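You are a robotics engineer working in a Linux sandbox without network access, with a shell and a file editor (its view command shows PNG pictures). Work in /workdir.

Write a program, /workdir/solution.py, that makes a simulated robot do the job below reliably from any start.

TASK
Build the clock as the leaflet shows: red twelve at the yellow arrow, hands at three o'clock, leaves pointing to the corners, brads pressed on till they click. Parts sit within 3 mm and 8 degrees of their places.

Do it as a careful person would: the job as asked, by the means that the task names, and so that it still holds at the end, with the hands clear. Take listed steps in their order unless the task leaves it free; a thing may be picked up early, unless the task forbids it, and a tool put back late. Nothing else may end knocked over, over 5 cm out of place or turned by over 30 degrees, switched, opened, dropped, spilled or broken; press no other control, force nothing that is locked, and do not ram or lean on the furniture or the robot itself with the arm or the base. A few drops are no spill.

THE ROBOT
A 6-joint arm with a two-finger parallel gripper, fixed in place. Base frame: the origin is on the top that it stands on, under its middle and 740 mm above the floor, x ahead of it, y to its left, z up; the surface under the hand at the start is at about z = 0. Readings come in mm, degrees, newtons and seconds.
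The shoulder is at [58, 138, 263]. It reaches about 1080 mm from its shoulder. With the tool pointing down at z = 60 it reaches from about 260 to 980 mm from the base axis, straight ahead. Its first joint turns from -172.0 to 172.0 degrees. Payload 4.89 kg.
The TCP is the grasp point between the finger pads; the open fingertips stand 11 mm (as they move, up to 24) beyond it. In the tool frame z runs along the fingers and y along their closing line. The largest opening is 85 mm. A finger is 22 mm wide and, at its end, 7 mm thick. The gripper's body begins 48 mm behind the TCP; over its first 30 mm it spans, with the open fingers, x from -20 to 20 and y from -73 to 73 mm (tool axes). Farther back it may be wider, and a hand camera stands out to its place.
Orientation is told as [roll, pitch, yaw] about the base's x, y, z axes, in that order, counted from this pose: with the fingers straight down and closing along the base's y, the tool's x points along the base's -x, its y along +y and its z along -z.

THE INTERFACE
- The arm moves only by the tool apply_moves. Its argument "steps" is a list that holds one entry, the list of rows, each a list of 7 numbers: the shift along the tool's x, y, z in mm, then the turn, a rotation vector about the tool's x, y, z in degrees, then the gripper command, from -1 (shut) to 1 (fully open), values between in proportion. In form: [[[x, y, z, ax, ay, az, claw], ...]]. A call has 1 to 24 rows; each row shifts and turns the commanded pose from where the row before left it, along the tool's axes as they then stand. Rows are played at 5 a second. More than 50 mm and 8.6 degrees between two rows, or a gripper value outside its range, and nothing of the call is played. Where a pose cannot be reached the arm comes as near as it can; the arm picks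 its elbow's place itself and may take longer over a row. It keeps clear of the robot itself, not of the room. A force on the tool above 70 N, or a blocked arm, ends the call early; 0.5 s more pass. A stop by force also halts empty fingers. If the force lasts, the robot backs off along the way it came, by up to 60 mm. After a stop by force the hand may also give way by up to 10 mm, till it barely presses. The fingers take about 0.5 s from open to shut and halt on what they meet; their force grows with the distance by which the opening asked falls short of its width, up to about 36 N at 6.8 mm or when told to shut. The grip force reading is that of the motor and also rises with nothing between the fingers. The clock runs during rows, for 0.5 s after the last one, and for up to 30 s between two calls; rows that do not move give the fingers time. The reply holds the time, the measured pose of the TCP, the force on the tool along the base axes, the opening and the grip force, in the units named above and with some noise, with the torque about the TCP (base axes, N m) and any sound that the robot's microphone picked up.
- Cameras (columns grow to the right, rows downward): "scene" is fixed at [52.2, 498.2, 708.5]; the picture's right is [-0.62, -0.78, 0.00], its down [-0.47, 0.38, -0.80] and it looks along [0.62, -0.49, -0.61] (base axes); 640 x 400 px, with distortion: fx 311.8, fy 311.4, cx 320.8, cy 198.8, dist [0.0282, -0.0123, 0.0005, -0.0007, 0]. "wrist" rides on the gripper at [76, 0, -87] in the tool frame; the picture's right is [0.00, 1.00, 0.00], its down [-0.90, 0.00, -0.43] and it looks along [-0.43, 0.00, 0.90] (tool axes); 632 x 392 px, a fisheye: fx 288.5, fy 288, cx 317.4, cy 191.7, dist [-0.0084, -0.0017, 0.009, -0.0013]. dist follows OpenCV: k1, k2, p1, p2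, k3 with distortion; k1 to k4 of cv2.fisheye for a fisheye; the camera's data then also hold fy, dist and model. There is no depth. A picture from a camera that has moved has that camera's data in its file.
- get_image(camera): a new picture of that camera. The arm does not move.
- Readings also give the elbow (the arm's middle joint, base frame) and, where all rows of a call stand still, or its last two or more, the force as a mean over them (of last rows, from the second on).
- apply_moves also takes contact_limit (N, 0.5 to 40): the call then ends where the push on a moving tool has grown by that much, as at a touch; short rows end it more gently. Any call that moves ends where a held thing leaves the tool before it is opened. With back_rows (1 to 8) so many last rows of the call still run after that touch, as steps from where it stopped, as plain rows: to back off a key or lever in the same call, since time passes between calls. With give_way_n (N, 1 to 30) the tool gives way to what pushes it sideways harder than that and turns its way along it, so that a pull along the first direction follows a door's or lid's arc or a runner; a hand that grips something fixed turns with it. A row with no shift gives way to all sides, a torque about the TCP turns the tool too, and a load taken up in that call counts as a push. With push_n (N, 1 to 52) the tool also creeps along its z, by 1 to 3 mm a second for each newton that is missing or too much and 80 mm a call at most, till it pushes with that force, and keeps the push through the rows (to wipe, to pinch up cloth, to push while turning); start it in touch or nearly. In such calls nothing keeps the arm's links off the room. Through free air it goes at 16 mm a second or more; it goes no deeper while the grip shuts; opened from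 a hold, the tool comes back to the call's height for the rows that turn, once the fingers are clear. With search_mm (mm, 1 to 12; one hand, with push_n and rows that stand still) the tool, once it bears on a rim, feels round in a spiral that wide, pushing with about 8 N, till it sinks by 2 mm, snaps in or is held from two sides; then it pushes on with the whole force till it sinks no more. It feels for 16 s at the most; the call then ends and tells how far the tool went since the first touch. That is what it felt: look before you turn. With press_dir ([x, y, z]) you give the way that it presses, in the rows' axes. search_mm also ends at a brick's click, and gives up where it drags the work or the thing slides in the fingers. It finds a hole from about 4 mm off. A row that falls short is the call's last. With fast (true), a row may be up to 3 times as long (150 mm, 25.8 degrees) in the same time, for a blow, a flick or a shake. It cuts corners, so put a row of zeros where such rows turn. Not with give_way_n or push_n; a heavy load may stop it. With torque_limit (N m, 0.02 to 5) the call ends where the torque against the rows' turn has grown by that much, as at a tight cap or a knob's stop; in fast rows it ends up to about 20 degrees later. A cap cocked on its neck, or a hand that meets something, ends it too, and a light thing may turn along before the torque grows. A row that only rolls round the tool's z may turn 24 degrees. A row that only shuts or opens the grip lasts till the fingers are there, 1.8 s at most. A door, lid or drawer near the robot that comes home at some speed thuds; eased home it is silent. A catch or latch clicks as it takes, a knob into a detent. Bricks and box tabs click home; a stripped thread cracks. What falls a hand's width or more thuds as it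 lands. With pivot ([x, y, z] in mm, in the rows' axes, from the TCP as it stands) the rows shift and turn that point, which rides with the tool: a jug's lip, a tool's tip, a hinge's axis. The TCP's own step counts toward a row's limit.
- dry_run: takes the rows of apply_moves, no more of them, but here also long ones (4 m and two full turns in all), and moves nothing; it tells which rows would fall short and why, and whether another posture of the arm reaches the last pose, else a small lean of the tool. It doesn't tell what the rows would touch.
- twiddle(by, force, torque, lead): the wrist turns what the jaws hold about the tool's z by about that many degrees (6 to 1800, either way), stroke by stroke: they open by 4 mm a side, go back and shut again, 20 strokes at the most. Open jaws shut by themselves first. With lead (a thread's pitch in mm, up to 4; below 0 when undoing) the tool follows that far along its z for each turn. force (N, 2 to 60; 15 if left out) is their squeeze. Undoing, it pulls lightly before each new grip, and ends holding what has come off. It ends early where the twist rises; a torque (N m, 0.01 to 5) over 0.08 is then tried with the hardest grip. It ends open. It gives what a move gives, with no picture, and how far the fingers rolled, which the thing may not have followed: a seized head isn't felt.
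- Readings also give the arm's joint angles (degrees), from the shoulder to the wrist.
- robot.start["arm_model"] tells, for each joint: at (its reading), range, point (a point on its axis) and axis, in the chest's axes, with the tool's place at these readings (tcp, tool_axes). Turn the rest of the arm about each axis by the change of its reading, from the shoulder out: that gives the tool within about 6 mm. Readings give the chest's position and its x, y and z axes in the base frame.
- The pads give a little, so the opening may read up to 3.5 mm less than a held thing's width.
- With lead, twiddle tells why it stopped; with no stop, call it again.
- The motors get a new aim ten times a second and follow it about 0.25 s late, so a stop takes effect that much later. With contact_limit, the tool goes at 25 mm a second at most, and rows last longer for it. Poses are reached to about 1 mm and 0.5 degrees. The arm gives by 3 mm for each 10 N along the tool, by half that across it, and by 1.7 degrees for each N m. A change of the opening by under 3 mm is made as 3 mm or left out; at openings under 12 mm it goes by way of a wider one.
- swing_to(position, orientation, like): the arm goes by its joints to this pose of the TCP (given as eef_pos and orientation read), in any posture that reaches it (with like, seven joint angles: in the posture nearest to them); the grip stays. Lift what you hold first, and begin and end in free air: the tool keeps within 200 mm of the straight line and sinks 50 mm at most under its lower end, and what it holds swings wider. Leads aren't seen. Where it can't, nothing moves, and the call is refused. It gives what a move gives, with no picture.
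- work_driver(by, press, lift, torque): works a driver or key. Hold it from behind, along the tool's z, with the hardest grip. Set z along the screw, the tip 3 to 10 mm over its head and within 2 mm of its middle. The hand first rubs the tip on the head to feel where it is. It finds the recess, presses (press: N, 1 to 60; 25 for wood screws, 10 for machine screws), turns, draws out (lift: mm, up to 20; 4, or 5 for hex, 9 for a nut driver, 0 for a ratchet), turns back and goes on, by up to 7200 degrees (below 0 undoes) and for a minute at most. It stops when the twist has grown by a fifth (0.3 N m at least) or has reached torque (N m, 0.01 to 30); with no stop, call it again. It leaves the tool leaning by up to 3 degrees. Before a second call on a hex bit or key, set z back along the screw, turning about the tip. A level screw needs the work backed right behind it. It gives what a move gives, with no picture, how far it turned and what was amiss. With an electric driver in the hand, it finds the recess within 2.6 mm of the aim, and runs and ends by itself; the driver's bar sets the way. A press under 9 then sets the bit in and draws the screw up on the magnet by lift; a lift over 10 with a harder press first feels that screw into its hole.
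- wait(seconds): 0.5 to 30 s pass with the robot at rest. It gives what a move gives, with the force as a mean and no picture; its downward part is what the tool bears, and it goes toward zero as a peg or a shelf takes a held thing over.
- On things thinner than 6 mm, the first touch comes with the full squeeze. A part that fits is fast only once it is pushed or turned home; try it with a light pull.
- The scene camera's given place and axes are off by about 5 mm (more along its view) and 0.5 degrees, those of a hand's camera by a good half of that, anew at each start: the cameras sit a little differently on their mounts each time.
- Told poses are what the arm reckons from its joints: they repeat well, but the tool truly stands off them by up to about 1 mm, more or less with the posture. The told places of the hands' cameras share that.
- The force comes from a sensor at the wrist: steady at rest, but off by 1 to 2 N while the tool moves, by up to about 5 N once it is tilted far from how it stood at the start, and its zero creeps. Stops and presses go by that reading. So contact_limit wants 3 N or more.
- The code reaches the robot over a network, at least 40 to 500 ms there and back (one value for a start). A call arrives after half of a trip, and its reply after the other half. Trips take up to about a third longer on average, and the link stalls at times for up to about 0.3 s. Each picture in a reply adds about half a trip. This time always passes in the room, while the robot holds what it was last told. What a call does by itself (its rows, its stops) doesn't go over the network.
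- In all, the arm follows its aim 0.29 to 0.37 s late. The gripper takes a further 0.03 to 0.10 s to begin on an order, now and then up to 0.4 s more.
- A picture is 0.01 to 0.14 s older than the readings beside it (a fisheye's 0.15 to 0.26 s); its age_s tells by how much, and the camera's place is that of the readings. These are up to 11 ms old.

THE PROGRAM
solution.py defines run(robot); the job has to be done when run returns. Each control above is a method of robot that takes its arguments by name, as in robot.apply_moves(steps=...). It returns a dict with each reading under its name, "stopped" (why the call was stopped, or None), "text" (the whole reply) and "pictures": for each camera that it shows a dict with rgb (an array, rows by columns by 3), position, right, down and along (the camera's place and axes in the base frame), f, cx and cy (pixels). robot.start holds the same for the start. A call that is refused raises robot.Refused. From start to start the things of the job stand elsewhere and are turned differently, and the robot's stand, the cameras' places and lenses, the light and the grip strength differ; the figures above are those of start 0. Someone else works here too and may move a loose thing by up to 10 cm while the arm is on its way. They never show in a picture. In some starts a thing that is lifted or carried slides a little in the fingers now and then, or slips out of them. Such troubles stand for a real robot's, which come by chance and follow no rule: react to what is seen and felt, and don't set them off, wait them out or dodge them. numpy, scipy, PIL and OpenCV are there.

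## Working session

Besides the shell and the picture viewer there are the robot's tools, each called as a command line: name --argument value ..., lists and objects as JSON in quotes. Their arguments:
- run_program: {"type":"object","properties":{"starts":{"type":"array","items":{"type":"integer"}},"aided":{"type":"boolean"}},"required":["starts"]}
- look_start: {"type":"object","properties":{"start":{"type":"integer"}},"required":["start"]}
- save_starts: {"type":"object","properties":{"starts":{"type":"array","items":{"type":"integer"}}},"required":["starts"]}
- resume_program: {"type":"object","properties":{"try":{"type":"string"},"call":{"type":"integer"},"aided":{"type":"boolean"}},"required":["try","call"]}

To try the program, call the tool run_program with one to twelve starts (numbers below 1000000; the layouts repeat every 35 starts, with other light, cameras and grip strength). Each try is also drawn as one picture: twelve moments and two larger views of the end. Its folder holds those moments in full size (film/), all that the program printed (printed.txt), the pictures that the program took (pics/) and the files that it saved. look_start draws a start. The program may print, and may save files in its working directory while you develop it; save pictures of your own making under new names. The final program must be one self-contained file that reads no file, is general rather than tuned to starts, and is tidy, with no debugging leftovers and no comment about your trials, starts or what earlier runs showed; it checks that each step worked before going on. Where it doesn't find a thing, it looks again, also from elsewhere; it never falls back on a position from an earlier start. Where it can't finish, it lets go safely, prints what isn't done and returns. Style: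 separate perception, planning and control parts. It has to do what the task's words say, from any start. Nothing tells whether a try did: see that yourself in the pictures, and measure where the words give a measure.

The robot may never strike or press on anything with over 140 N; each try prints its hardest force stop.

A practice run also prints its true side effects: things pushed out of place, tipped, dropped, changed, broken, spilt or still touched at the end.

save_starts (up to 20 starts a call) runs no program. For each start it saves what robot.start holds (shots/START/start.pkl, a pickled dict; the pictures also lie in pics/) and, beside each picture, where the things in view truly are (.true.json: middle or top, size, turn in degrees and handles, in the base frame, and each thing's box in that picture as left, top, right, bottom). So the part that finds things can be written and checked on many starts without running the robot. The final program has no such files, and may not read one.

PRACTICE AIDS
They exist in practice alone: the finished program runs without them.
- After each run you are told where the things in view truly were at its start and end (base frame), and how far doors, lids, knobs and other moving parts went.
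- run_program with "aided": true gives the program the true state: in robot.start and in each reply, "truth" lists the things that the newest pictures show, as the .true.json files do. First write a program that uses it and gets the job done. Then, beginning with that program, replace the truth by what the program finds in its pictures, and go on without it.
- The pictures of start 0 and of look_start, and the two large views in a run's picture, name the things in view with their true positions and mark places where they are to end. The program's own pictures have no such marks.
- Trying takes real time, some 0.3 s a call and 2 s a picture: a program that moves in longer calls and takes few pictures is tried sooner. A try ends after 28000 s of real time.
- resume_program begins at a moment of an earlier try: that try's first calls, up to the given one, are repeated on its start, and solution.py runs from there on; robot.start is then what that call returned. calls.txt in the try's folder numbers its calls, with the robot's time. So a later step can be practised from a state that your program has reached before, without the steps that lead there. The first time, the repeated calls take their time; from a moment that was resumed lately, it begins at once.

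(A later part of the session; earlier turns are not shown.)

```bash
cd /workdir && cat src/c_parts.py src/m_scout.py src/b_hand.py; cat dev_run.py dev_hooks.py mk.py
```

```text
# ======================================================================================
# The kit: what its parts look like, where they are held and where they belong.
# A part's z runs along its bore or stem, from the face that it rests on when in place.
# ======================================================================================

# Log-chroma against the mat, its spread along and across the hue, and the log-lightness.
COLOURS = {
    "mat": ((0.0, 0.001), 0.045, 0.04, (-9, 9)),
    "white": ((0.07, 0.03), 0.045, 0.04, (-0.8, 9)),
    "silver": ((0.06, 0.01), 0.04, 0.05, (-1.0, 9)),
    "mirror": ((0.06, 0.01), 2.0, 2.0, (-9, 9)),
    "cream": ((0.10, 0.12), 0.09, 0.04, (-0.8, 9)),
    "black": ((0.06, 0.06), 0.35, 0.2, (-9, -0.8)),
    "wood": ((0.26, 0.32), 0.16, 0.06, (-9, 9)),
    "teal": ((-0.68, 0.0), 0.38, 0.14, (-9, 9)),
    "gold": ((0.28, 0.84), 0.36, 0.09, (-9, 9)),
    "orange": ((0.64, 0.59), 0.33, 0.1, (-9, 9)),
    "red": ((1.05, 0.1), 0.58, 0.2, (-9, 9)),
    "yellow": ((0.22, 0.95), 0.45, 0.13, (-9, 9)),
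    "blue": ((-0.3, -0.37), 0.28, 0.13, (-9, 9)),
    "green": ((-0.37, 0.72), 0.48, 0.24, (-9, 9)),
}

BORE = 3.7
STEM = 14.0


def tube(inner, outer, bottom, top, sides=24):
    return lathe([(inner, bottom), (outer, bottom), (outer, top), (inner, top), (inner, bottom)],
                 sides)


def rod(radius, bottom, top, sides=24, at=(0, 0, 0)):
    return lathe([(0, bottom), (radius, bottom), (radius, top), (0, top)], sides, at)


class Handle:
    """Where the jaws can take a part: closing along its y turned by any of the sides, round a point
    that lies the offset along that line. They bear on upright lines: (across, bottom, top).

    A handle that is taken endways closes along the part's z instead."""

    def __init__(self, width, lines, sides=range(0, 360, 15), offset=0.0, awkward=0.0, endways=False):
        self.width, self.offset, self.awkward = width, offset, awkward
        self.sides = spins(sides) @ pose(rotation=turn(X, 90 * endways))
        self.lines = [np.array([(across, offset, z) for z in np.arange(bottom + 0.25, top, 0.5)])
                      for across, bottom, top in lines]


class Kind:
    """A kind of part: the coloured pieces that one sees, and the solid that one can touch.

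    slack is how far the part's true outline may stray from that of its pieces, and lying_tilt its
    tilt when it lies loose."""

    def __init__(self, name, pieces, handles, solid=None, middle=None, is_round=True, slack=0.3,
                 lying_tilt=0, is_soft=False):
        self.name, self.handles, self.is_round, self.slack = name, handles, is_round, slack
        self.lying_tilt, self.is_soft = lying_tilt, is_soft
        self.colours = [colour for colour, _ in pieces]
        self.shape = Shape([triangles for _, triangles in pieces])
        self.solid = self.shape.triangles if solid is None else np.concatenate(solid)
        self.corners = np.unique(self.solid.reshape(-1, 3).round(2), axis=0)
        self.has_stem = self.corners[:, 2].min() < -1
        low, high = self.shape.vertices.min(axis=0), self.shape.vertices.max(axis=0)
        self.middle = (low + high) / 2 if middle is None else np.array(middle, float)
        self.radius = np.linalg.norm(self.shape.vertices - self.middle, axis=1).max()

    def squeezed(self, width):
        """The opening to ask for, to hold the part where it is this wide: a soft one gently."""
        return 0.68 * width if self.is_soft else (width - 8) * (width > 22)


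def gear(colour, inner, root, tip):
    pieces = [tube(inner, root, 0, 3.8, 36), lathe([(tip, 0), (tip, 3.8)], 36), tube(BORE, 7.8, 0, 12)]
    return Kind(f"{colour} gear", [(colour, piece) for piece in pieces],
                [Handle(16, [(0, 4, 12)]), Handle(2 * tip, [(0, 0, 4)], awkward=6)],
                [rod(tip, 0, 4), rod(8, 0, 12)], slack=0.4)


def clock_hand(name, length, half_width, widest_at):
    outline = [(2.25, 6), (half_width, widest_at), (0, length), (-half_width, widest_at),
               (-2.25, 6)]
    blade_in_sight = Handle(14, [(0, 0, 9)], (255, 270, 285))
    return Kind(name, [("black", tube(BORE, 6.85, 0, 8.7)), ("black", prism(outline, 0.5, 2.2))],
                [blade_in_sight, Handle(14, [(0, 0, 9)], awkward=2)], middle=(0, 0, 4.5),
                is_round=False)


def stem():
    return lathe([(0, -STEM), (1.5, -STEM), (3, 3 - STEM), (3, 0.5)], 12)


def flower(colour):
    head = lathe([(0, 6.2), (8.5, 6.2), (17.8, 10.7), (17.8, 11.7), (16, 15.2), (2.5, 19.5),
                  (0, 19.5)], 21)
    return Kind(f"{colour} flower",
                [(colour, head), ("green", stem()), ("green", rod(6, 0.5, 6.2, 16))],
                [Handle(35, [(0, 6, 18)])], [stem(), rod(6, 0, 6, 12), rod(17.5, 6, 18)],
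                (0, 0, 8), slack=1.0, lying_tilt=54)


def sprig():
    def blade(direction, length, half_width, heights):
        along = np.array([0.2, 0.4, 0.6, 0.8, 1, 0.8, 0.6, 0.4, 0.2])
        across = np.array([0.45, 0.66, 1, 0.85, 0, -0.85, -1, -0.66, -0.45])
        arch = np.polyval(np.polyfit((0.2, 0.6, 1), heights, 2), along)
        corners = np.stack([half_width * across, length * along, arch], axis=1)
        return "green", sheet(corners) @ turn(Z, direction).T

    def span(side):
        """The grip from the back of the hub to the rim of the fan."""
        across, along, _ = turn(Z, -side) @ fan
        return Handle(along + 26, [(0, 0, 13), (across, 5, 12)], [side], (along + 6) / 2,
                      6 + (side / 40) ** 2)

    hub, fan = lathe([(0, 0), (8, 0), (8, 11), (0, 14)]), np.array([0, 19, 0])
    blades = [blade(-1.5, 36, 6.55, (7, 9, 7)), blade(31.5, 28, 7, (6, 7.5, 8)),
              blade(-34.5, 28, 7, (6, 7.5, 8))]
    return Kind("leaf sprig", [("green", hub), ("green", stem()), *blades],
                [Handle(16, [(0, 0, 13)]), *map(span, (-42, -28, -14, 14, 28, 42)),
                 Handle(2 * STEM, [(0, -2, 2)], (0, 180), awkward=8, endways=True),
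                 Handle(6, [(0, -11, -2)], awkward=8),
                 Handle(3, [(0, -27, -19)], [0], 8.5, awkward=12, endways=True)],
                [stem(), rod(8, 0, 14), rod(17, 7, 10, at=fan)], (0, 9, 4), is_round=False, slack=0.6,
                lying_tilt=90, is_soft=True)


RING = Kind("dial ring", [("cream", tube(43.5, 62, 0, 8, 72))],
            [Handle(20, [(0, 0, 8)], offset=52)])
TWELVE = (0, 53, 8)
BOBBIN = Kind("bobbin", [("wood", tube(BORE, 8, 0, 13))], [Handle(16, [(0, 0, 13)])])
TEAL_GEAR, GOLD_GEAR = gear("teal", 16.3, 20.7, 23.8), gear("gold", 20.2, 24.6, 27.7)
WHITE_GEAR, ORANGE_GEAR = gear("white", 12.1, 16.7, 19.8), gear("orange", 21.1, 25.5, 28.6)
HOUR_HAND = clock_hand("hour hand", 34, 5.3, 23.5)
MINUTE_HAND = clock_hand("minute hand", 53, 3.7, 38)
BRAD = Kind("brad", [("silver", lathe([(0, 7.2), (8.1, 7.2), (7.6, 9.2), (6.4, 10.8), (4.2, 11.7), (0, 12)])),
                     ("mirror", tube(3.2, 8, 0, 7.2))], [Handle(16, [(0, 0, 8)])])
BLUE_FLOWER, RED_FLOWER, YELLOW_FLOWER = flower("blue"), flower("red"), flower("yellow")
SPRIG = sprig()
# The most striking kinds come first, so that duller ones are not sought where they lie.
KINDS = [RING, ORANGE_GEAR, GOLD_GEAR, TEAL_GEAR, BLUE_FLOWER, RED_FLOWER, YELLOW_FLOWER, SPRIG,
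         WHITE_GEAR, MINUTE_HAND, HOUR_HAND, BOBBIN, BRAD]

# The plaque's frame lies in the middle of its face, y toward the yellow arrow.
PLAQUE_HALF, PLAQUE_THICKNESS = (130, 95), 20
BOSS_RADIUS, BOSS_HEIGHT = 43, 6
POSTS = {"teal": (-95.4, -58.0, 18), "gold": (-97.3, 52.2, 18), "white": (-55.1, 69.1, 31),
         "orange": (-88.4, -3.0, 31), "arbor": (0, 0, 34.5)}
EYELETS = [(60, 67.6), (98, 27), (98, -27), (60, -67.6), (108, 74.6), (108, -74.6)]


def rectangle(half, height=0):
    return [(sx * half[0], sy * half[1], height) for sx, sy in ((-1, -1), (1, -1), (1, 1), (-1, 1))]


def post(x, y, height):
    return lathe([(3, 0), (3, height - 2), (1.6, height), (0, height)], 12, (x, y, 0))


BOARD = box((*np.negative(PLAQUE_HALF), -PLAQUE_THICKNESS), (*PLAQUE_HALF, 0))
PLAQUE = Shape([BOARD, lathe([(BOSS_RADIUS, BOSS_HEIGHT), (0, BOSS_HEIGHT)], 64),
                sheet([(0, 66, 0.1), (9, 87, 0.1), (-9, 87, 0.1)]),
                *(lathe([(6.25, 0.1), (3.5, 0.1)], 16, (x, y, 0)) for x, y in EYELETS),
                *(post(*place) for place in POSTS.values())], spacing=3)
PLAQUE_SOLID = [BOARD, rod(BOSS_RADIUS, 0, BOSS_HEIGHT + 1, 48),
                *(post(*place) for place in POSTS.values())]
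ARROW = (0, 80, 0)


class Seat:
    """A part's place on the plaque; entry is how far above it the part first engages."""

    def __init__(self, name, kind, place, height, entry, yaw=None):
        self.name, self.kind, self.entry, self.any_turn = name, kind, entry, yaw is None
        self.pose = pose((*place[:2], height), turn(Z, yaw or 0))


def on_post(name, kind, post_name, height, yaw=None):
    return Seat(name, kind, POSTS[post_name], height, POSTS[post_name][2] - height, yaw)


# The seats in the leaflet's order.
SEATS = [
    Seat("dial ring", RING, (0, 0), 0, BOSS_HEIGHT + 3, yaw=0),
    on_post("bobbin for the white gear", BOBBIN, "white", 0),
    on_post("bobbin for the orange gear", BOBBIN, "orange", 0),
    on_post("teal gear", TEAL_GEAR, "teal", 0),
    on_post("gold gear", GOLD_GEAR, "gold", 0),
    on_post("white gear", WHITE_GEAR, "white", 13),
    on_post("orange gear", ORANGE_GEAR, "orange", 13),
    on_post("hour hand", HOUR_HAND, "arbor", 10, yaw=-90),
    on_post("minute hand", MINUTE_HAND, "arbor", 19, yaw=0),
    on_post("brad of the teal gear", BRAD, "teal", 13),
    on_post("brad of the gold gear", BRAD, "gold", 13),
    on_post("brad of the white gear", BRAD, "white", 26),
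    on_post("brad of the orange gear", BRAD, "orange", 26),
    on_post("brad of the hands", BRAD, "arbor", 29.5),
    Seat("blue flower", BLUE_FLOWER, EYELETS[0], 0, STEM),
    Seat("upper red flower", RED_FLOWER, EYELETS[1], 0, STEM),
    Seat("yellow flower", YELLOW_FLOWER, EYELETS[2], 0, STEM),
    Seat("lower red flower", RED_FLOWER, EYELETS[3], 0, STEM),
    Seat("upper leaves", SPRIG, EYELETS[4], 0, STEM, yaw=-47),
    Seat("lower leaves", SPRIG, EYELETS[5], 0, STEM, yaw=-133),
]
FREE_SWING = 105    # how far a sprig can be turned in its eyelet before it meets a flower
# The seats that are looked at once more at the end, in groups that lie close together.
AUDITS = [[SEATS[k] for k in group] for group in ((0, 7, 8), (14, 15, 18), (16, 17, 19))]

# The workplace: a mat, two wooden racks on it, and the leaflet leaning at its far edge.
MAT_HALF, MAT_TOP = (420, 170), 8.0
MAT = Shape([sheet(rectangle(MAT_HALF))], spacing=6)
RACK_HALVES, RACK_HEIGHT = [(125, 20), (55, 20)], 18.0
RACKS = [Shape([sheet(rectangle(half))], spacing=3) for half in RACK_HALVES]
LEAFLET_HALF, LEAFLET_LEAN = (210.5, 151), 29
LEAFLET = Shape([(sheet(rectangle(LEAFLET_HALF)) + (0, LEAFLET_HALF[1], 0))
                 @ turn(X, 90 - LEAFLET_LEAN).T + 6 * Z], spacing=6)


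def rack_solid(half):
    return box((-half[0], -half[1], -RACK_HEIGHT), (*half, 0))
# ======================================================================================
# Looking about: taking the hand camera where the scene needs it.
# ======================================================================================

class Trouble(Exception):
    """A step has not worked."""


class Scout:
    """Moves the hand about and keeps the scene up to date."""

    # Spots on and round the mat that are looked at, in a first and in a second round.
    SURVEYS = ([(x, -100) for x in (300, 120, -120, -330)]
               + [(x, 40) for x in (-420, -270, -120, 120, 270, 420)]
               + [(x, 185) for x in (420, 290, 150, 0, -150, -290, -420)],
               [(x, -200) for x in (-480, -320, -160, 0, 160, 320, 480)]
               + [(x, -30) for x in (490, 350, 200, 0, -200, -350, -490)]
               + [(x, 120) for x in (-490, -350, -210, -70, 70, 210, 350, 490)]
               + [(x, 260) for x in (430, 280, -280, -430)])

    def __init__(self, arm, planner, scene):
        self.arm, self.planner, self.scene = arm, planner, scene

    def picture(self):
        return self.arm.picture(self.scene.camera)

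    def travel(self, goal, space, gap=12, load=np.zeros((0, 3))):
        """Takes the tool to the goal by a free way; False if there is none or it is cut short."""
        ways = self.planner.routes(self.arm.tool, goal, space, self.arm.opening, gap, load)
        way = first(filter(self.arm.can_follow, itertools.islice(ways, 12)))
        return way is not None and self.arm.move(way)

    def set_opening(self, opening, space):
        """Opens or shuts the empty jaws, first rising clear of what they would sweep over."""
        low, high = sorted([opening, self.arm.opening])
        if high - low > 2:
            swept = np.vstack([pad_points(low, (high - low) / 2), hand_points(high)])
            lack = 6 - space.clearance(self.arm.tool[None], swept, 3)[0]
            if 0 < lack < 100:
                self.arm.lift(lack + 1)
            self.arm.set_opening(opening)

    def look_at(self, target, reach, space, gap=14, wish=None, unlike=()):
        """A list with a picture of the target from about that far, or an empty one."""
        self.set_opening(WIDEST, space)
        places = self.planner.viewpoint(target, reach, space, self.arm.opening, gap, self.arm.tool,
                                        wish, unlike)
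        for place in itertools.islice(places, 6):
            if self.travel(place, space, gap):
                return [self.picture()]
        return []

    def look_round(self, target, reach, gap=14):
        """Pictures of the target from two sides."""
        space = map_of(self.scene)
        views = self.look_at(target, reach, space, gap)
        return views + self.look_at(target, reach, space, gap, None, [target - v.eye for v in views])

    def overview(self):
        """Pictures of the whole table from high up."""
        self.arm.move([shifted(self.arm.tool, (335 - self.arm.tool[2, 3]) * Z)])
        base, space, views = self.planner.kinematics.points[0] * (1, 1, 0), map_of(self.scene), []
        for bearing in (30, -10, -50):
            if self.travel(tool_pose(base + turn(Z, bearing) @ X * 420 + 335 * Z, bearing), space):
                views.append(self.picture())
        return views

    def find_workplace(self):
        """Finds the plaque and the mat, calibrates the camera on the plaque, and finds the parts."""
        scene, views = self.scene, self.overview()
        if not (scene.find_plaque(views) and scene.find_mat(views)):
            raise Trouble("the plaque and the mat are not to be seen")
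        space, middle, close = map_of(scene), scene.plaque[:3, 3], []
        for yaw, back, tilt in ((-120, 87, 0), (-90, 122, 25), (-40, 122, 0), (0, 122, 30),
                                (40, 87, 0), (90, 122, 25), (120, 87, 0)):
            yaw += heading(middle)
            direction = turn(Z, yaw) @ turn(Y, -tilt) @ -Z
            if self.travel(tool_pose(middle - back * direction, yaw, direction), space, 25):
                close.append(self.picture())
        if not scene.calibrate(close):
            raise Trouble("the camera could not be calibrated on the plaque")
        views = self.survey(self.SURVEYS[0])
        scene.find_racks(views + close)
        self.gather(views)

    def survey(self, spots):
        space, mat = map_of(self.scene), self.scene.mat
        return [view for spot in spots for view in self.look_at(
            apply(mat, (*spot, 2)), 235, space, 30, -Z + 0.15 * mat[:3, 1])]

    def gather(self, views):
        """Finds the missing parts in the pictures, and takes a closer look at doubtful ones."""
        scene = self.scene
        for part in scene.find_parts(scene.missing(), views):
            if part.kind in scene.missing() and not claimed(part.middle, scene.parts):
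                scene.parts.append(part)
                self.inspect(part)

    def inspect(self, part, reach=8):
        """Measures a part afresh from two sides; if it isn't there, it is struck off the scene."""
        views = self.look_round(part.middle, 135 + part.kind.radius / 2)
        seen = self.scene.fit(part.kind, views, part.middle, reach, part)
        found = seen is not None and seen.quality > LIKELY
        if found:
            part.pose, part.quality, part.close_views = seen.pose, seen.quality, views
        else:
            self.scene.parts.remove(part)
        return found

    def review(self, part):
        """Finds a part again that may have rolled or been pushed a little way."""
        if not self.inspect(part, 18):
            self.search_near(part.middle)

    def find_plaque_again(self):
        self.scene.find_plaque(self.overview())

    def search_near(self, point):
        """Looks for missing parts round a point."""
        self.gather(self.look_round(np.array([*point[:2], MAT_TOP]), 230, 35))

    def look_into(self, seat):
        """Looks whether a missing part has dropped into its seat."""
        part = Part(seat.kind, self.scene.plaque @ seat.pose, 0)
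        views = self.look_round(part.middle, 135 + part.kind.radius / 2)
        part = self.scene.on_seat(part, seat, views)
        if part.quality > SURE:
            part.close_views = views
            self.scene.parts.append(part)

    def find(self, seat):
        """A loose part for the seat, measured well enough to plan a grasp, or None.

        One that is in the seat's way comes first, and one that has given trouble last."""
        scene, kind, surveys = self.scene, seat.kind, list(self.SURVEYS)
        place = (scene.plaque @ seat.pose)[:3, 3]
        while True:
            loose = [part for part in scene.parts if part.kind is kind and part.seat is None]
            if loose:
                part = min(loose, key=lambda part: (
                    not part.covers(place, 20), part.troubles // 2,
                    -scene.floor_at(part.middle)[0], part.tilt))
                if part.close_views or (part.tilt < 0.1 and kind is not SPRIG) or self.inspect(part):
                    return part
                self.search_near(part.middle)
            elif surveys:
                self.gather(self.survey(surveys.pop(0)))
                if surveys and all(part.kind is not kind or part.seat for part in scene.parts):
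                    self.look_into(seat)
            else:
                return None
# ======================================================================================
# The robot's hand and stand.
# ======================================================================================

WIDEST = 85.0
CAMERA_PLACE = np.array([76.0, 0.0, -87.0])
HAND_BODY = [((-20, -73, -95), (20, 73, -48)), ((-56, -42, -160), (42, 42, -88)),
             ((42, -20, -125), (100, 20, -78))]
STAND_PLATE = np.array([(-112, -220, 70), (152, 152, 101)])


def fingertip(opening):
    """How far the fingertips stand beyond the TCP."""
    return np.interp(opening, [0, 15, 30, 43, 60, 72, 85], [24, 24.2, 23.3, 21.8, 18.8, 15.6, 11])


def both_sides(low, high):
    return [(low, high), ((low[0], -high[1], low[2]), (high[0], -low[1], high[2]))]


def finger_links(opening):
    half, tip = opening / 2, fingertip(opening)
    return (both_sides((-14, half, tip - 58), (14, half + 28, tip - 38))
            + both_sides((-20, half, tip - 75), (20, min(73, half + 48), tip - 52)))


def hand_boxes(opening):
    """What the hand covers in its own camera's picture."""
    half, tip = opening / 2, fingertip(opening)
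    return (both_sides((-11.5, half - 0.5, tip - 38), (11.5, half + 9, tip + 0.8))
            + both_sides((-20, half - 2, -90), (20, half + 42, tip - 33))
            + [((-22, -40, -100), (24, 40, -46))])


def hand_triangles(opening):
    return np.concatenate([box(*part) for part in hand_boxes(opening)])


def stand_triangles():
    """The plate that the arm stands on, its shoulder and the camera mast."""
    return np.concatenate([box(STAND_PLATE[0] * (1, 1, 0), STAND_PLATE[1]),
                           lathe([(70, 0), (70, 330), (0, 330)], at=(60, 0, 0)),
                           lathe([(52, 0), (52, 900), (0, 900)], at=(-100, -165, 0))])
_fill,_audit=Builder.fill,Builder.audit
def fill(self,seat):
    self.arm.play(self.arm.still(1)); checkpoint(seat.name,self.scene,self.arm); return _fill(self,seat)
def audit(self):
    self.arm.play(self.arm.still(1)); checkpoint('audit',self.scene,self.arm); r=_audit(self)
    if r: print('audit',[p.seat.name for p in r])
    return r
Builder.fill,Builder.audit=fill,audit
def run(robot):
    robot,arm,P,S=setup(robot); scout=Scout(arm,P,S); B=Builder(scout)
    try:
        if S.plaque is None: scout.find_workplace()
        B.build(); print('BUILT')
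    except Trouble as t: print('FAILED',t)
    finally:
        arm.play(arm.still(1)); checkpoint('end',S,arm)
    B.withdraw()
import pickle, base64, time
np.set_printoptions(suppress=True, linewidth=170, precision=2)
class Dev:
    calls=0; views=[]; start=None; verbose=False; truth=None
LOG=open('log.txt','w',buffering=1)
_print=print
def print(*a): _print(*a); _print(*a,file=LOG)
def log(*a): _print(*a,file=LOG)
def note(*a): log('   ',Dev.calls,*[round(float(x),2) if isinstance(x,(float,np.floating)) else tuple(round(float(y),2) if isinstance(y,(float,np.floating)) else y for y in x) if isinstance(x,tuple) else {k:v for k,v in x.items() if k not in BORING} if isinstance(x,dict) else x for x in a])
BORING=('stopped','text','time_s','eef_pos','orientation','force','ft_torque','opening','finger_force','joint angles','elbow','chest position','chest axes','pictures','truth','mean force','stops so far',"joints allow a turn about the tool's z of")
class Counted:
    def __init__(self, robot):
        self._r=robot; self.start=robot.start; self.Refused=robot.Refused
    def __getattr__(self, name):
        f=getattr(self._r,name)
        def call(**k):
            Dev.calls+=1; r=f(**k)
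            if r.get('truth'): Dev.truth=r['truth']['things'] if isinstance(r['truth'],dict) else r['truth']
            if name=='dry_run':
                if 'would fall short' in r: log('   #%d dry'%Dev.calls,r['would fall short'][:110])
            elif name!='get_image':
                extra={a:str(b)[:150] for a,b in r.items() if a not in BORING and 'as much as was asked' not in str(b)}
                if Dev.verbose or extra:
                    log('   #%d'%Dev.calls,{a:b for a,b in k.items() if a not in('steps','press_dir')} or '',r['eef_pos'],'F',r['force'],'op',r['opening'],r['finger_force'],extra or r['stopped'] or '')
            return r
        return call
_picture=Arm.picture
def picture(self,camera):
    v=_picture(self,camera); Dev.views.append((Dev.calls,v.tool,v.opening)); v.number=Dev.calls; return v
Arm.picture=picture
def dump_scene(S):
    return dict(plaque=S.plaque,mat=S.mat,leaflet=S.leaflet,racks=S.racks,seat=S.camera.seat,chroma=S.camera.mat_chroma,
        parts=[(p.kind.name,p.pose,p.quality,p.seat and p.seat.name) for p in S.parts])
def load_scene(d,S):
    S.plaque,S.mat,S.leaflet,S.racks,S.camera.seat,S.camera.mat_chroma=(d[k] for k in ('plaque','mat','leaflet','racks','seat','chroma'))
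    KK={k.name:k for k in KINDS}; SS={s.name:s for s in SEATS}; S.parts=[]
    for n,p,q,s in d['parts']:
        S.parts.append(Part(KK[n],p,q)); S.parts[-1].seat=SS.get(s)
    return S
CKS={}
def checkpoint(name,S,arm):
    CKS[Dev.calls]=dict(dump_scene(S),name=name,claw=arm.claw,start={k:Dev.start[k] for k in ('arm_model','chest position','chest axes')})
    pickle.dump((CKS,Dev.views),open('ck.pkl','wb')); log('== #%d %s t=%.0f cpu=%.0f'%(Dev.calls,name,arm.reply['time_s'],time.process_time()))
def setup(robot):
    robot=Counted(robot); arm=Arm(robot); S=Scene(); Dev.start=robot.start
    if 'STATE' in globals():
        Dev.calls,d=pickle.loads(base64.b64decode(STATE)); load_scene(d,S); Dev.start=d['start']; arm.claw=d['claw']
    return robot,arm,Planner(Kinematics(Dev.start)),S
TN={'dial ring':'cream','hour hand':'short','minute hand':'long','bobbin':'wooden','brad':'silver','leaf sprig':'green'}
def truth(kind,placed,tool=None):
    if not Dev.truth: return ''
    w=kind.name.split(); c=apply(placed,(kind.corners.min(0)+kind.corners.max(0))/2)
    T=[t for t in Dev.truth if t['name'].split()[0]==TN.get(kind.name,w[0])]
    if not T: return 'T:none'
    t=min(T,key=lambda t:np.linalg.norm(t['centre']-c)); d=t['centre']-c
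    if tool is not None: d=d@tool[:3,:3]
    return 'T:%s yaw%+.1f tilt %d/%.0f'%(d.round(1),0 if kind.is_round and kind is not RING else wrap(t['yaw']-heading(placed[:3,0])),t['tilt'],angle(placed[:3,2],Z))
# mk.py dev_file [run checkpoint [call]]
import sys,subprocess,pickle,base64
files=['dev_hooks.py']
if len(sys.argv)>2:
    C,_=pickle.load(open(f'runs/{sys.argv[2]}/ck.pkl','rb')); n=int(sys.argv[3])
    open('dev_state.py','w').write('STATE=%r\n'%base64.b64encode(pickle.dumps((int(sys.argv[-1]),C[n]))).decode()); files.append('dev_state.py')
subprocess.run(['./build.sh',*files,sys.argv[1]])
```

```bash
cd /workdir && grep -h "left the tool" runs/03[1-6]*/log.txt | cut -c1-330 | head -30; cat dev_x.py; cat src/h_space.py | sed -n 95,220p
```

```text
   #492  [420.4, -325.9, 27.7] F [0.8, -0.3, 0.9] op 29.1 0.1 {'stopped in row 4': 'the held thing left the tool; the commanded pose is now the measured one'}
   #157  [821.9, 207.4, 99.4] F [-0.1, -0.1, 0.5] op 0.0 27.3 {'stopped in row 5': 'the held thing left the tool; the commanded pose is now the measured one'}
   #507  [184.1, -197.1, 51.6] F [1.4, 0.8, 1.8] op 30.0 9.0 {'stopped in row 4': 'the held thing left the tool; the commanded pose is now the measured one'}
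   #350  [515.1, 121.7, 114.9] F [-0.2, 0.6, 0.4] op 0.0 23.2 {'stopped in row 7': 'the held thing left the tool; the commanded pose is now the measured one'}
   #568  [615.9, 208.8, 34.8] F [-0.1, 0.2, 1.5] op 32.4 1.7 {'stopped in row 4': 'the held thing left the tool; the commanded pose is now the measured one'}
   #584  [618.5, 214.2, 36.4] F [0.0, 0.8, 1.4] op 30.4 13.8 {'stopped in row 4': 'the held thing left the tool; the commanded pose is now the measured one'}
   #600  [622.5, 216.4, 34.1] F [0.1, 0.3, 0.9] op 32.8 12.3 {'stopped in row 4': 'the held thing left the tool; the commanded pose is now the measured one'}
   #637  [610.5, 217.4, 33.8] F [-0.6, 0.2, 1.8] op 29.6 0.3 {'stopped in row 4': 'the held thing left the tool; the commanded pose is now the measured one'}
   #652  [616.1, 230.2, 35.6] F [0.6, 0.1, 1.2] op 31.2 15.4 {'stopped in row 4': 'the held thing left the tool; the commanded pose is now the measured one'}
   #669  [619.1, 233.0, 35.1] F [0.1, 0.8, 1.1] op 30.8 14.6 {'stopped in row 4': 'the held thing left the tool; the commanded pose is now the measured one'}
   #705  [608.7, 218.8, 33.8] F [-0.1, 0.5, 1.4] op 30.8 14.6 {'stopped in row 4': 'the held thing left the tool; the commanded pose is now the measured one'}
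   #722  [610.7, 222.0, 35.2] F [-0.9, 0.8, 1.3] op 29.6 0.0 {'stopped in row 3': 'the held thing left the tool; the commanded pose is now the measured one'}
   #587  [600.4, 226.0, 32.8] F [-0.7, 1.9, -2.1] op 30.8 7.9 {'stopped in row 4': 'the held thing left the tool; the commanded pose is now the measured one'}
   #618  [596.8, 223.2, 34.5] F [-1.3, 1.9, -1.8] op 36.0 0.1 {'stopped in row 4': 'the held thing left the tool; the commanded pose is now the measured one'}
   #621  [596.7, 223.3, 34.5] F [-1.2, 1.6, -1.5] op 32.0 0.0 {'stopped in row 4': 'the held thing left the tool; the commanded pose is now the measured one'}
   #673  [635.9, 195.4, 34.8] F [-0.4, 0.8, 1.6] op 30.0 10.9 {'stopped in row 4': 'the held thing left the tool; the commanded pose is now the measured one'}
   #674  [635.9, 195.2, 34.9] F [-0.7, 0.3, 1.5] op 30.4 10.9 {'stopped in row 2': 'the held thing left the tool; the commanded pose is now the measured one'}
   #571  [600.2, 221.7, 32.4] F [-0.6, 1.5, -1.2] op 30.4 4.3 {'stopped in row 4': 'the held thing left the tool; the commanded pose is now the measured one'}
   #594  [589.3, 212.8, 33.0] F [-0.9, 2.1, -1.2] op 30.8 16.7 {'stopped in row 4': 'the held thing left the tool; the commanded pose is now the measured one'}
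   #595  [589.1, 212.9, 33.2] F [-1.1, 2.1, -1.1] op 31.2 14.7 {'stopped in row 2': 'the held thing left the tool; the commanded pose is now the measured one'}
   #616  [585.7, 211.1, 32.3] F [-0.8, 1.5, -1.3] op 30.4 13.6 {'stopped in row 4': 'the held thing left the tool; the commanded pose is now the measured one'}
   #617  [585.7, 211.1, 32.2] F [-0.9, 1.4, -1.4] op 30.8 6.4 {'stopped in row 2': 'the held thing left the tool; the commanded pose is now the measured one'}
   #640  [583.5, 206.9, 31.0] F [-1.0, 1.8, -0.9] op 30.8 12.6 {'stopped in row 4': 'the held thing left the tool; the commanded pose is now the measured one'}
   #641  [583.3, 207.0, 31.1] F [-0.9, 1.8, -1.3] op 31.6 14.2 {'stopped in row 2': 'the held thing left the tool; the commanded pose is now the measured one'}
   #642  [582.2, 207.1, 38.3] F [-0.9, 2.0, -1.8] op 32.4 12.0 {'stopped in row 1': 'the held thing left the tool; the commanded pose is now the measured one'}
   #643  [582.1, 207.2, 38.8] F [-1.0, 1.2, -0.2] op 30.4 5.9 {'stopped in row 3': 'the held thing left the tool; the commanded pose is now the measured one'}
   #660  [589.7, 198.8, 34.6] F [0.0, 0.5, 0.7] op 30.8 6.6 {'stopped in row 4': 'the held thing left the tool; the commanded pose is now the measured one'}
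   #572  [602.9, 222.2, 33.8] F [-1.1, 1.6, -1.2] op 33.6 2.1 {'stopped in row 4': 'the held thing left the tool; the commanded pose is now the measured one'}
   #573  [602.6, 222.4, 34.0] F [-1.7, 1.5, -0.7] op 32.4 6.4 {'stopped in row 4': 'the held thing left the tool; the commanded pose is now the measured one'}
   #574  [602.5, 222.5, 41.6] F [-0.7, 1.6, -1.6] op 29.6 0.1 {'stopped in row 1': 'the held thing left the tool; the commanded pose is now the measured one'}
def run(robot):
    for h in SPRIG.handles[1:7]: h.awkward=15
    robot,arm,P,S=setup(robot); scout=Scout(arm,P,S); B=Builder(scout); seat=SEATS[19]
    def true_c():
        T=[t for t in Dev.truth if t['name'].startswith('green')]
        t=min(T,key=lambda t:np.linalg.norm(t['centre']-arm.tool[:3,3])); return t
    try:
        part=scout.find(seat); B.lay_better(part)
        for mode,p,s in itertools.product((5,2),(42,52,62),(4.5,6.5,8.5)):
            for k in range(3):
                part=scout.find(seat); space=map_of(S); a=unit(part.pose[:3,2]*(1,1,0))
                d=-(np.sin(np.radians(p))*a+np.cos(np.radians(p))*Z); tool=tool_pose((0,0,0),heading(a)+180,d)
                if tool[2,0]<0: tool=tool_pose((0,0,0),heading(a),d)
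                c=tool[:3,1]; ext=(apply(part.pose,SPRIG.corners)-part.pose[:3,3])@c
                corner=part.pose[:3,3]+s*a+c*(ext.min()+ext.max())/2; corner[2]=S.floor_at(corner)[0]+0.8
                tool[:3,3]=corner+11*tool[:3,0]-23.0*d
                if abs(part.tilt-90)<8 and B.grasps.workable(tool[None],space,54)[0]: break
                with contextlib.suppress(Trouble): B.lay_better(part)
            else: continue
            scout.set_opening(54,space)
            if not scout.travel(tool@B.BACK,space): continue
            g=invert(part.pose)@tool; z=tool[2,3]; S.measure(part,scout.picture()); t2=part.pose@g; tool[:2,3]=t2[:2,3]
            c0=apply(invert(part.pose),true_c()['centre'])
            arm.reach(tool,5,contact_limit=4); out=[]
            err=arm.tool[:3,3]-tool[:3,3]
            if mode=='fast': arm.set_opening(29); arm.play(arm.still(2))
            else:
                for o in (42,39,36,33,30,27):
                    arm.set_opening(o); out.append((arm.opening,arm.reply['finger_force']))
                    if arm.reply['finger_force']>mode: break
            t0=arm.tool; arm.lift(8); arm.play(arm.still(3)); scout.picture(); t=true_c()
            c=apply(invert(part.pose),t['centre']-(arm.tool-t0)[:3,3])
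            log('--',mode,p,s,'err s %.1f h %.1f'%(err@a-c0[2],err[2]),'end',arm.opening,arm.reply['finger_force'],'dc',(c-c0).round(1),'tilt',t['tilt'],out)
            arm.lift(-7)
            B.let_go(43); scout.review(part)
    finally:
        arm.play(arm.still(1)); checkpoint('end',S,arm)
    B.withdraw()
    for T, half in zip(scene.racks, RACK_HALVES):
        space.add(apply(T, rack_solid(half)))
    for part in scene.parts:
        if part is not but:
            space.add(part.solid)
    return space


class Planner:
    """Chooses tool poses that the arm reaches without touching anything, and ways to them."""

    LINK_RADIUS = 62
    UNSEEN = 48.0    # how high a part may reach that lies where none is known

    def __init__(self, kinematics):
        self.kinematics = kinematics

    def postures(self, tools, space, opening):
        """For each pose the joints, whether the arm takes it without coming near itself, and
        whether its links and the hand's body stay clear of the workplace."""
        joints, reached = self.kinematics.inverse(tools)
        _, points, axes = self.kinematics.forward(joints)
        hand = placed_by(tools, hand_points(opening))
        wrist = np.stack([tools[:, :3, 3] - length * tools[:, :3, 2]
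                          for length in (170, 205, 245, 280)] + [points[:, 4]], axis=1)
        elbow = points[:, 2] + 131 * axes[:, 1]
        for start, end, room in ((points[:, 0], points[:, 1], 143), (points[:, 1], elbow, 135)):
            reached &= nearest_to_segment(hand, start, end) > 90
            reached &= nearest_to_segment(wrist, start, end) > room
        forearm = np.linspace(points[:, 3], points[:, 2], 6, axis=1)
        links = np.concatenate([forearm, wrist[:, [0, 2, 4]]], axis=1)
        room = (links[..., 2] - space.at(links, self.LINK_RADIUS)).min(axis=1)
        return joints, reached, (room > self.LINK_RADIUS) & hand_clear(tools, space, opening)

    def arm_clear(self, tools, space, opening):
        """Which poses are in reach with the hand's body and the arm's links clear."""
        good = hand_clear(tools, space, opening)
        if good.any():
            _, reached, clear = self.postures(tools[good], space, opening)
            good[good] = reached & clear
        return good

    def sweep(self, start, goal):
        """Poses from start to goal, turning the way round that the last joint allows."""
        joints = self.kinematics.inverse(np.array([start, goal]))[0]
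        swing = joints[1] - joints[0]
        spin = swing[0] - swing[-1]
        spin += wrap(yaw_of(goal) - yaw_of(start) - spin)
        lean = angle(start[:3, 2], goal[:3, 2])
        count = int(max(distance(start, goal) / 36, np.hypot(spin, lean) / 6.5)) + 1
        return np.array([tool_pose(start[:3, 3] + share * (goal[:3, 3] - start[:3, 3]),
                                   yaw_of(start) + share * spin,
                                   start[:3, 2] + share * (goal[:3, 2] - start[:3, 2]))
                         for share in np.linspace(0, 1, count + 1)[1:]])

    def routes(self, start, goal, space, opening, gap, load):
        """Yields free ways between two poses: straight, over the top, or by way of the middle.

        The arm may rise out of a tight spot, and work its way out of a strained posture."""
        def lifted(T, height):
            return shifted(T, max(0, height - T[2, 3]) * Z)

        def middle(T):
            base = self.kinematics.points[0] * (1, 1, 0)
            position = base + 400 * unit((T[:3, 3] - base) * (1, 1, 0)) + T[2, 3] * Z
            return tool_pose(position, yaw_of(T))

        ways = [[]]
        for heights in ((75, 95, 115, 140), (175, 215, 335)):
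            ends = [(lifted(start, height), lifted(goal, height)) for height in heights]
            ways += [[up, down] for up, down in ends]
            for up, down in ends[1:]:
                ways += [[up, middle(up), down], [up, middle(down), down],
                         [up, middle(up), middle(down), down], [middle(up), middle(down)],
                         [middle(up), down], [up, middle(down)]]
        tips = np.vstack([pad_points(opening), load])
        least = min(gap, space.clearance(np.array([start, goal]), tips, 5).min() - 1)
        for stations in ways:
            stations = [start] + stations + [goal]
            way = np.concatenate([self.sweep(a, b) for a, b in zip(stations, stations[1:])])
            fine = np.array([blend(a, b, share) for a, b in zip([start, *way], way)
                             for share in (0.25, 0.5, 0.75, 1)])
            aside = np.minimum(*(np.linalg.norm((fine - end)[:, :2, 3], axis=1) for end in (start, goal)))
            low = placed_by(fine, tips)[..., 2].min(axis=1) < self.UNSEEN
            if ((space.clearance(fine, tips, 5) < np.where(aside > 15, gap, least))
                    | (low & (aside > 15))).any():
                continue
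            poses = np.array([start, *way])
            joints, reached, clear = self.postures(poses, space, opening)
            reached |= ~np.logical_or.accumulate(reached)
            clear |= [np.linalg.norm((T - start)[:2, 3]) + np.linalg.norm(turn_between(T, start)) < 8
                      for T in poses]
            if (reached & clear).all() and np.abs(np.diff(joints, axis=0)).max() < 40:
                yield way

    def viewpoint(self, target, reach, space, opening, gap, now, wish=None, unlike=()):
        """A tool pose from which the hand camera sees the target from about that far.

        wish is the line of sight that is preferred; those in unlike are to be avoided."""
        candidates, costs, sights = [], [], []
        for yaw in np.arange(-180, 180, 15.0):
            forward, left = turn(Z, yaw) @ X, turn(Z, yaw) @ Y
            for pitch, roll in ((0, 0), (12, 0), (25, 0), (40, 0), (-14, 0), (-28, 0), (-42, 0),
                                (0, 20), (0, -20), (-20, 20), (-20, -20), (20, 20), (20, -20)):
                direction = -Z + np.tan(np.radians(pitch)) * forward + np.tan(np.radians(roll)) * left
                T = tool_pose((0, 0, 0), yaw, direction)
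                for slant, longer in ((28, 1), (10, 1), (22, 1.25), (0, 1.25), (10, 1.6)):
                    sight = T[:3, :3] @ turn(Y, -slant) @ Z
                    position = target - longer * reach * sight - T[:3, :3] @ CAMERA_PLACE
                    candidates.append(shifted(T, position))
                    sights.append(sight)
                    costs.append(np.hypot(pitch, roll) / 30 + 4 * (longer - 1) + (28 - slant) / 60)
        candidates, costs, sights = np.array(candidates), np.array(costs), np.array(sights)
        costs += np.abs(wrap(yaw_of(candidates) - yaw_of(now))) / 250
        costs += np.clip(angle(sights, -Z) - 45, 0, None) / 8
        if wish is not None:
            costs += angle(sights, wish) / 12
        for other in unlike:
            costs += np.clip(42 - angle(sights, other), 0, None) / 8
        for back in (25, 45, 70):
            blocker = target - back * sights
            costs += 3 * (space.at(blocker) > blocker[:, 2] + 2)
        order = np.argsort(costs)
        for batch in np.array_split(order, 12):
            batch = batch[space.clearance(candidates[batch], pad_points(opening), 5) > gap]
            yield from candidates[batch[self.arm_clear(candidates[batch], space, opening)]]
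```

```bash
cd /workdir && cat synth.py | head -60; cat t_mc.py; cat ed.py build.sh; grep -h -A12 "take leaf" runs/031*/log.txt | grep -E "take leaf|grip|height|seated|left" | cut -c1-200 | head -90
```

```text
import lib; lib.note=lambda *a:None
from data import *
PLQ=[(477,88,-135),(442,53,-135),(513,124,-135),(396,8,-135),(405,60,134),(449,104,138),(450,-275,180),(400,57,-43)]
def synth(p,upto=18):
    S,V=run_data('031_start7',533); P=Planner(Kinematics(V.C[533]['start']))
    T=pose((p[0],p[1],S.plaque[2,3]),turn(Z,p[2]))@invert(S.plaque)
    S.plaque,S.mat,S.leaflet=T@S.plaque,T@S.mat,T@S.leaflet; S.racks=[T@r for r in S.racks]; S.parts=[]
    for s in SEATS[:upto]:
        S.parts.append(Part(s.kind,S.plaque@s.pose,1)); S.parts[-1].seat=s
    return S,P,GraspPlanner(P)
LYING=turn(Y,-28.3)@turn(X,90)@turn(Z,-90)
def rest(kind,R,c,S):
    T=pose(c,R); T[2,3]+=S.floor_at(c)[0]-apply(T,kind.corners)[:,2].min(); return T
import lib; lib.note=lambda *a:None
from data import *
import sys,time,collections
run,ck,what,N=sys.argv[1],int(sys.argv[2]),sys.argv[3],int(sys.argv[4])
S,V=run_data(run,ck); P=Planner(Kinematics(V.C[ck]['start'])); G=GraspPlanner(P)
kind,R0={'sprig':(SPRIG,turn(Y,-28.3)@turn(X,90)@turn(Z,-90)),'sprigup':(SPRIG,turn(X,172)),'flower':(RED_FLOWER,turn(X,54)),'flowerup':(RED_FLOWER,turn(X,180)),'bobbin':(BOBBIN,turn(X,90)),'brad':(BRAD,np.eye(3))}[what]
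seat=[s for s in SEATS if s.kind is kind][-1]
S.parts=[p for p in S.parts if not(p.kind is kind and (p.seat is None or p.seat is seat))]
base=map_of(S); rng=np.random.default_rng(int(sys.argv[5]) if len(sys.argv)>5 else 0); res=collections.Counter(); surf=surface_points(kind.solid,2)
class FakeScout: pass
n=0
while n<N:
    R=turn(Z,rng.uniform(0,360))@R0
    if kind is SPRIG and rng.random()<.5: R=R@turn(Y,180)
    if what=='sprigup': R=turn(Z,rng.uniform(0,360))@R0
    m=np.array([rng.uniform(-400,400),rng.uniform(-190,240),0]); c=apply(S.mat,m); fl=S.floor_at(c)[0]
    T=pose(c,R); T[2,3]+=fl-apply(T,kind.corners)[:,2].min(); pts=apply(T,surf)
    if (base.at(pts)>pts[:,2]+.5).any() or np.ptp(S.floor_at(pts[pts[:,2]<fl+2]))>0 or not(base.at(pts,15)>fl+1).any(): continue
    if np.linalg.norm(c[:2]-(60,0))<230: continue
    n+=1; part=Part(kind,T,1); S.parts.append(part); space=map_of(S,part); t0=time.time()
    t=first(t for sw in ((0,105) if kind is SPRIG else (0,)) for t in G.transfers(part,Assembling(seat,S.plaque,sw),space)); how='direct'
    if t is None: t=first(t for g in G.resting_places(part,S.mat,space) for t in G.transfers(part,g,space)); how='lay'
    if t is None: how='shove' if first(G.shoves(part,map_of(S),space)) else 'NONE'
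    res[how,t and round(t.width)]+=1; S.parts.remove(part)
    if how in('NONE','shove'): print(how,m[:2],'floor',round(fl),'y',S.mat[:3,:3].T@R[:,1],'z',S.mat[:3,:3].T@R[:,2],'r',round(np.linalg.norm(c[:2]-(60,0))),round(time.time()-t0,1))
print(sorted(res.items(),key=str)); print('racks',[apply(invert(S.mat),r[:3,3]) for r in S.racks],'leaflet',apply(invert(S.mat),S.leaflet[:3,3]),'plaque',apply(invert(S.mat),S.plaque[:3,3]))
def sub(f,a,b):
    f='src/'+f if not f.startswith(('src/','dev')) else f
    s=open(f).read(); assert s.count(a)==1,(f,s.count(a),a); open(f,'w').write(s.replace(a,b))
def between(f,a,b,new):
    f='src/'+f if not f.startswith(('src/','dev')) else f
    s=open(f).read(); i=s.index(a); j=s.index(b,i) if b else len(s); open(f,'w').write(s[:i]+new+s[j:])
#!/bin/bash
# usage: build.sh [extra dev file]   -> solution.py
cd /workdir
python3 - "$@" <<'P'
import glob,sys
parts=[open(f).read().strip('\n') for f in sorted(glob.glob('src/[a-z]_*.py'))]
lib='\n\n\n'.join(parts)+'\n'
open('lib.py','w').write(lib)
open('solution.py','w').write(lib+''.join('\n\n'+open(f).read() for f in sys.argv[1:]))
P
    485 take leaf sprig [ 409.28 -308.      8.5 ] 89.41 w 42.78 5.5 tilt 35.59 53.84 tip [ 4.92 10.28  5.28] short 4.66
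   #492  [420.4, -325.9, 27.7] F [0.8, -0.3, 0.9] op 29.1 0.1 {'stopped in row 4': 'the held thing left the tool; the commanded pose is now the measured one'}
    492 grip 29.1 0.1 [-0.86  0.12 -0.35]
    499 take leaf sprig [ 418.99 -298.2     8.36] 65.67 w 44.44 5.5 tilt 18.78 47.84 tip [ 4.37 11.5   4.44] short 4.79
    506 grip 33.5 12.5 [ 0.5  -0.2  -0.88]
    516 height 14.99 6.13 [ 0.  -0.3  0.5]
    549 take leaf sprig [453.15 -40.43  29.37] 0.0 w 16.0 5.5 tilt 0.0 0.16 tip [-0.   -7.5   2.02] short 0.0
    554 grip 13.3 7.4 [ 0.4  -0.46  0.42]
    558 seated T:[-1.5  0.1 -2.6] yaw+0.0 tilt 0/0 T:[-2.2  0.5 -0.6] yaw+0.3 tilt 0/0
    565 take leaf sprig [248.33  90.12  13.92] 170.91 w 16.0 4.0 tilt 32.94 48.0 tip [0.   4.63 5.67] short 0.0
    570 grip 13.3 9.5 [-0.02 -0.18 -0.34]
    588 take leaf sprig [553.15 295.05  16.69] 66.16 w 44.44 5.5 tilt 13.6 53.96 tip [ 8.91 10.37 10.84] short 0.0
    596 grip 29.9 0.0 [-0.69 -0.38  0.46]
    603 take leaf sprig [556.45 297.2   16.23] 68.04 w 44.44 4.0 tilt 16.07 53.96 tip [ 8.91 10.37 10.84] short 0.0
    609 grip 33.5 12.0 [-0.31  0.16 -0.56]
    617 height 14.95 1.6 [-0.9  0.4 -0.4]
    648 take leaf sprig [348.29  64.56  28.86] 0.0 w 16.0 5.5 tilt 0.0 0.16 tip [-0.   -7.5   2.02] short 0.0
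    654 grip 13.3 8.0 [-0.2  -0.19 -0.33]
    658 seated T:[ 1.5  1.  -1.8] yaw-0.3 tilt 0/0 T:[1.4 0.1 0.1] yaw+0.4 tilt 0/0
    501 take leaf sprig [ 184.47 -184.82   25.83] 0.0 w 42.78 5.5 tilt 18.0 17.96 tip [-1.97 11.85  5.04] short 0.0
   #507  [184.1, -197.1, 51.6] F [1.4, 0.8, 1.8] op 30.0 9.0 {'stopped in row 4': 'the held thing left the tool; the commanded pose is now the measured one'}
    507 grip 30.0 9.0 [-0.32  0.24  0.32]
    515 take leaf sprig [ 183.58 -187.46   25.55] 0.0 w 40.12 5.5 tilt 18.0 17.93 tip [ 0.17 13.69  5.26] short 0.0
    520 grip 29.2 8.5 [0.46 0.06 0.05]
    529 height 2.19 1.6 [-0.9 -0.6  1.4]
    420 take leaf sprig [ 218.68 -149.44   26.6 ] 0.0 w 44.44 5.5 tilt 18.0 18.01 tip [-0.76 12.4   5.17] short 0.0
    428 grip 33.7 13.0 [-0.47  0.99 -0.2 ]
    437 height 12.58 1.6 [ 0.5 -0.1 -0.7]
    457 take leaf sprig [453.75 -41.56  28.39] 0.0 w 16.0 5.5 tilt 0.0 0.06 tip [-0.   -7.5   3.02] short 0.0
    462 grip 12.9 9.7 [ 0.3  -0.11  0.27]
    466 seated T:[-1.1  0.7 -1.4] yaw+0.1 tilt 0/0 T:[-0.4  0.8 -0.5] yaw+6.0 tilt 0/0
    466 take leaf sprig [453.11 -41.75  29.37] 0.0 w 16.0 5.5 tilt 0.0 0.06 tip [-0.   -7.5   1.02] short 0.0
    471 grip 12.9 11.2 [ 0.14 -0.39 -0.42]
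    475 seated T:[-0.5 -0.  -2. ] yaw+0.2 tilt 0/0 T:[-1.3  0.3 -0.5] yaw+0.0 tilt 0/0
    481 take leaf sprig [ 267.68 -271.06   16.21] 89.34 w 42.78 5.5 tilt 53.38 35.94 tip [ 2.98 11.31 -0.22] short 7.63
    489 grip 29.2 8.0 [ 0.18 -0.26 -0.27]
    499 height 12.75 6.24 [0.1 0.3 0.5]
    485 take leaf sprig [ 255.49 -113.99   26.5 ] 0.0 w 44.44 5.5 tilt 18.0 18.0 tip [-0.76 12.4   5.17] short 0.0
    491 grip 31.6 4.9 [-0.34  0.38 -0.66]
    499 height 4.88 1.6 [0.5 0.1 0.1]
```

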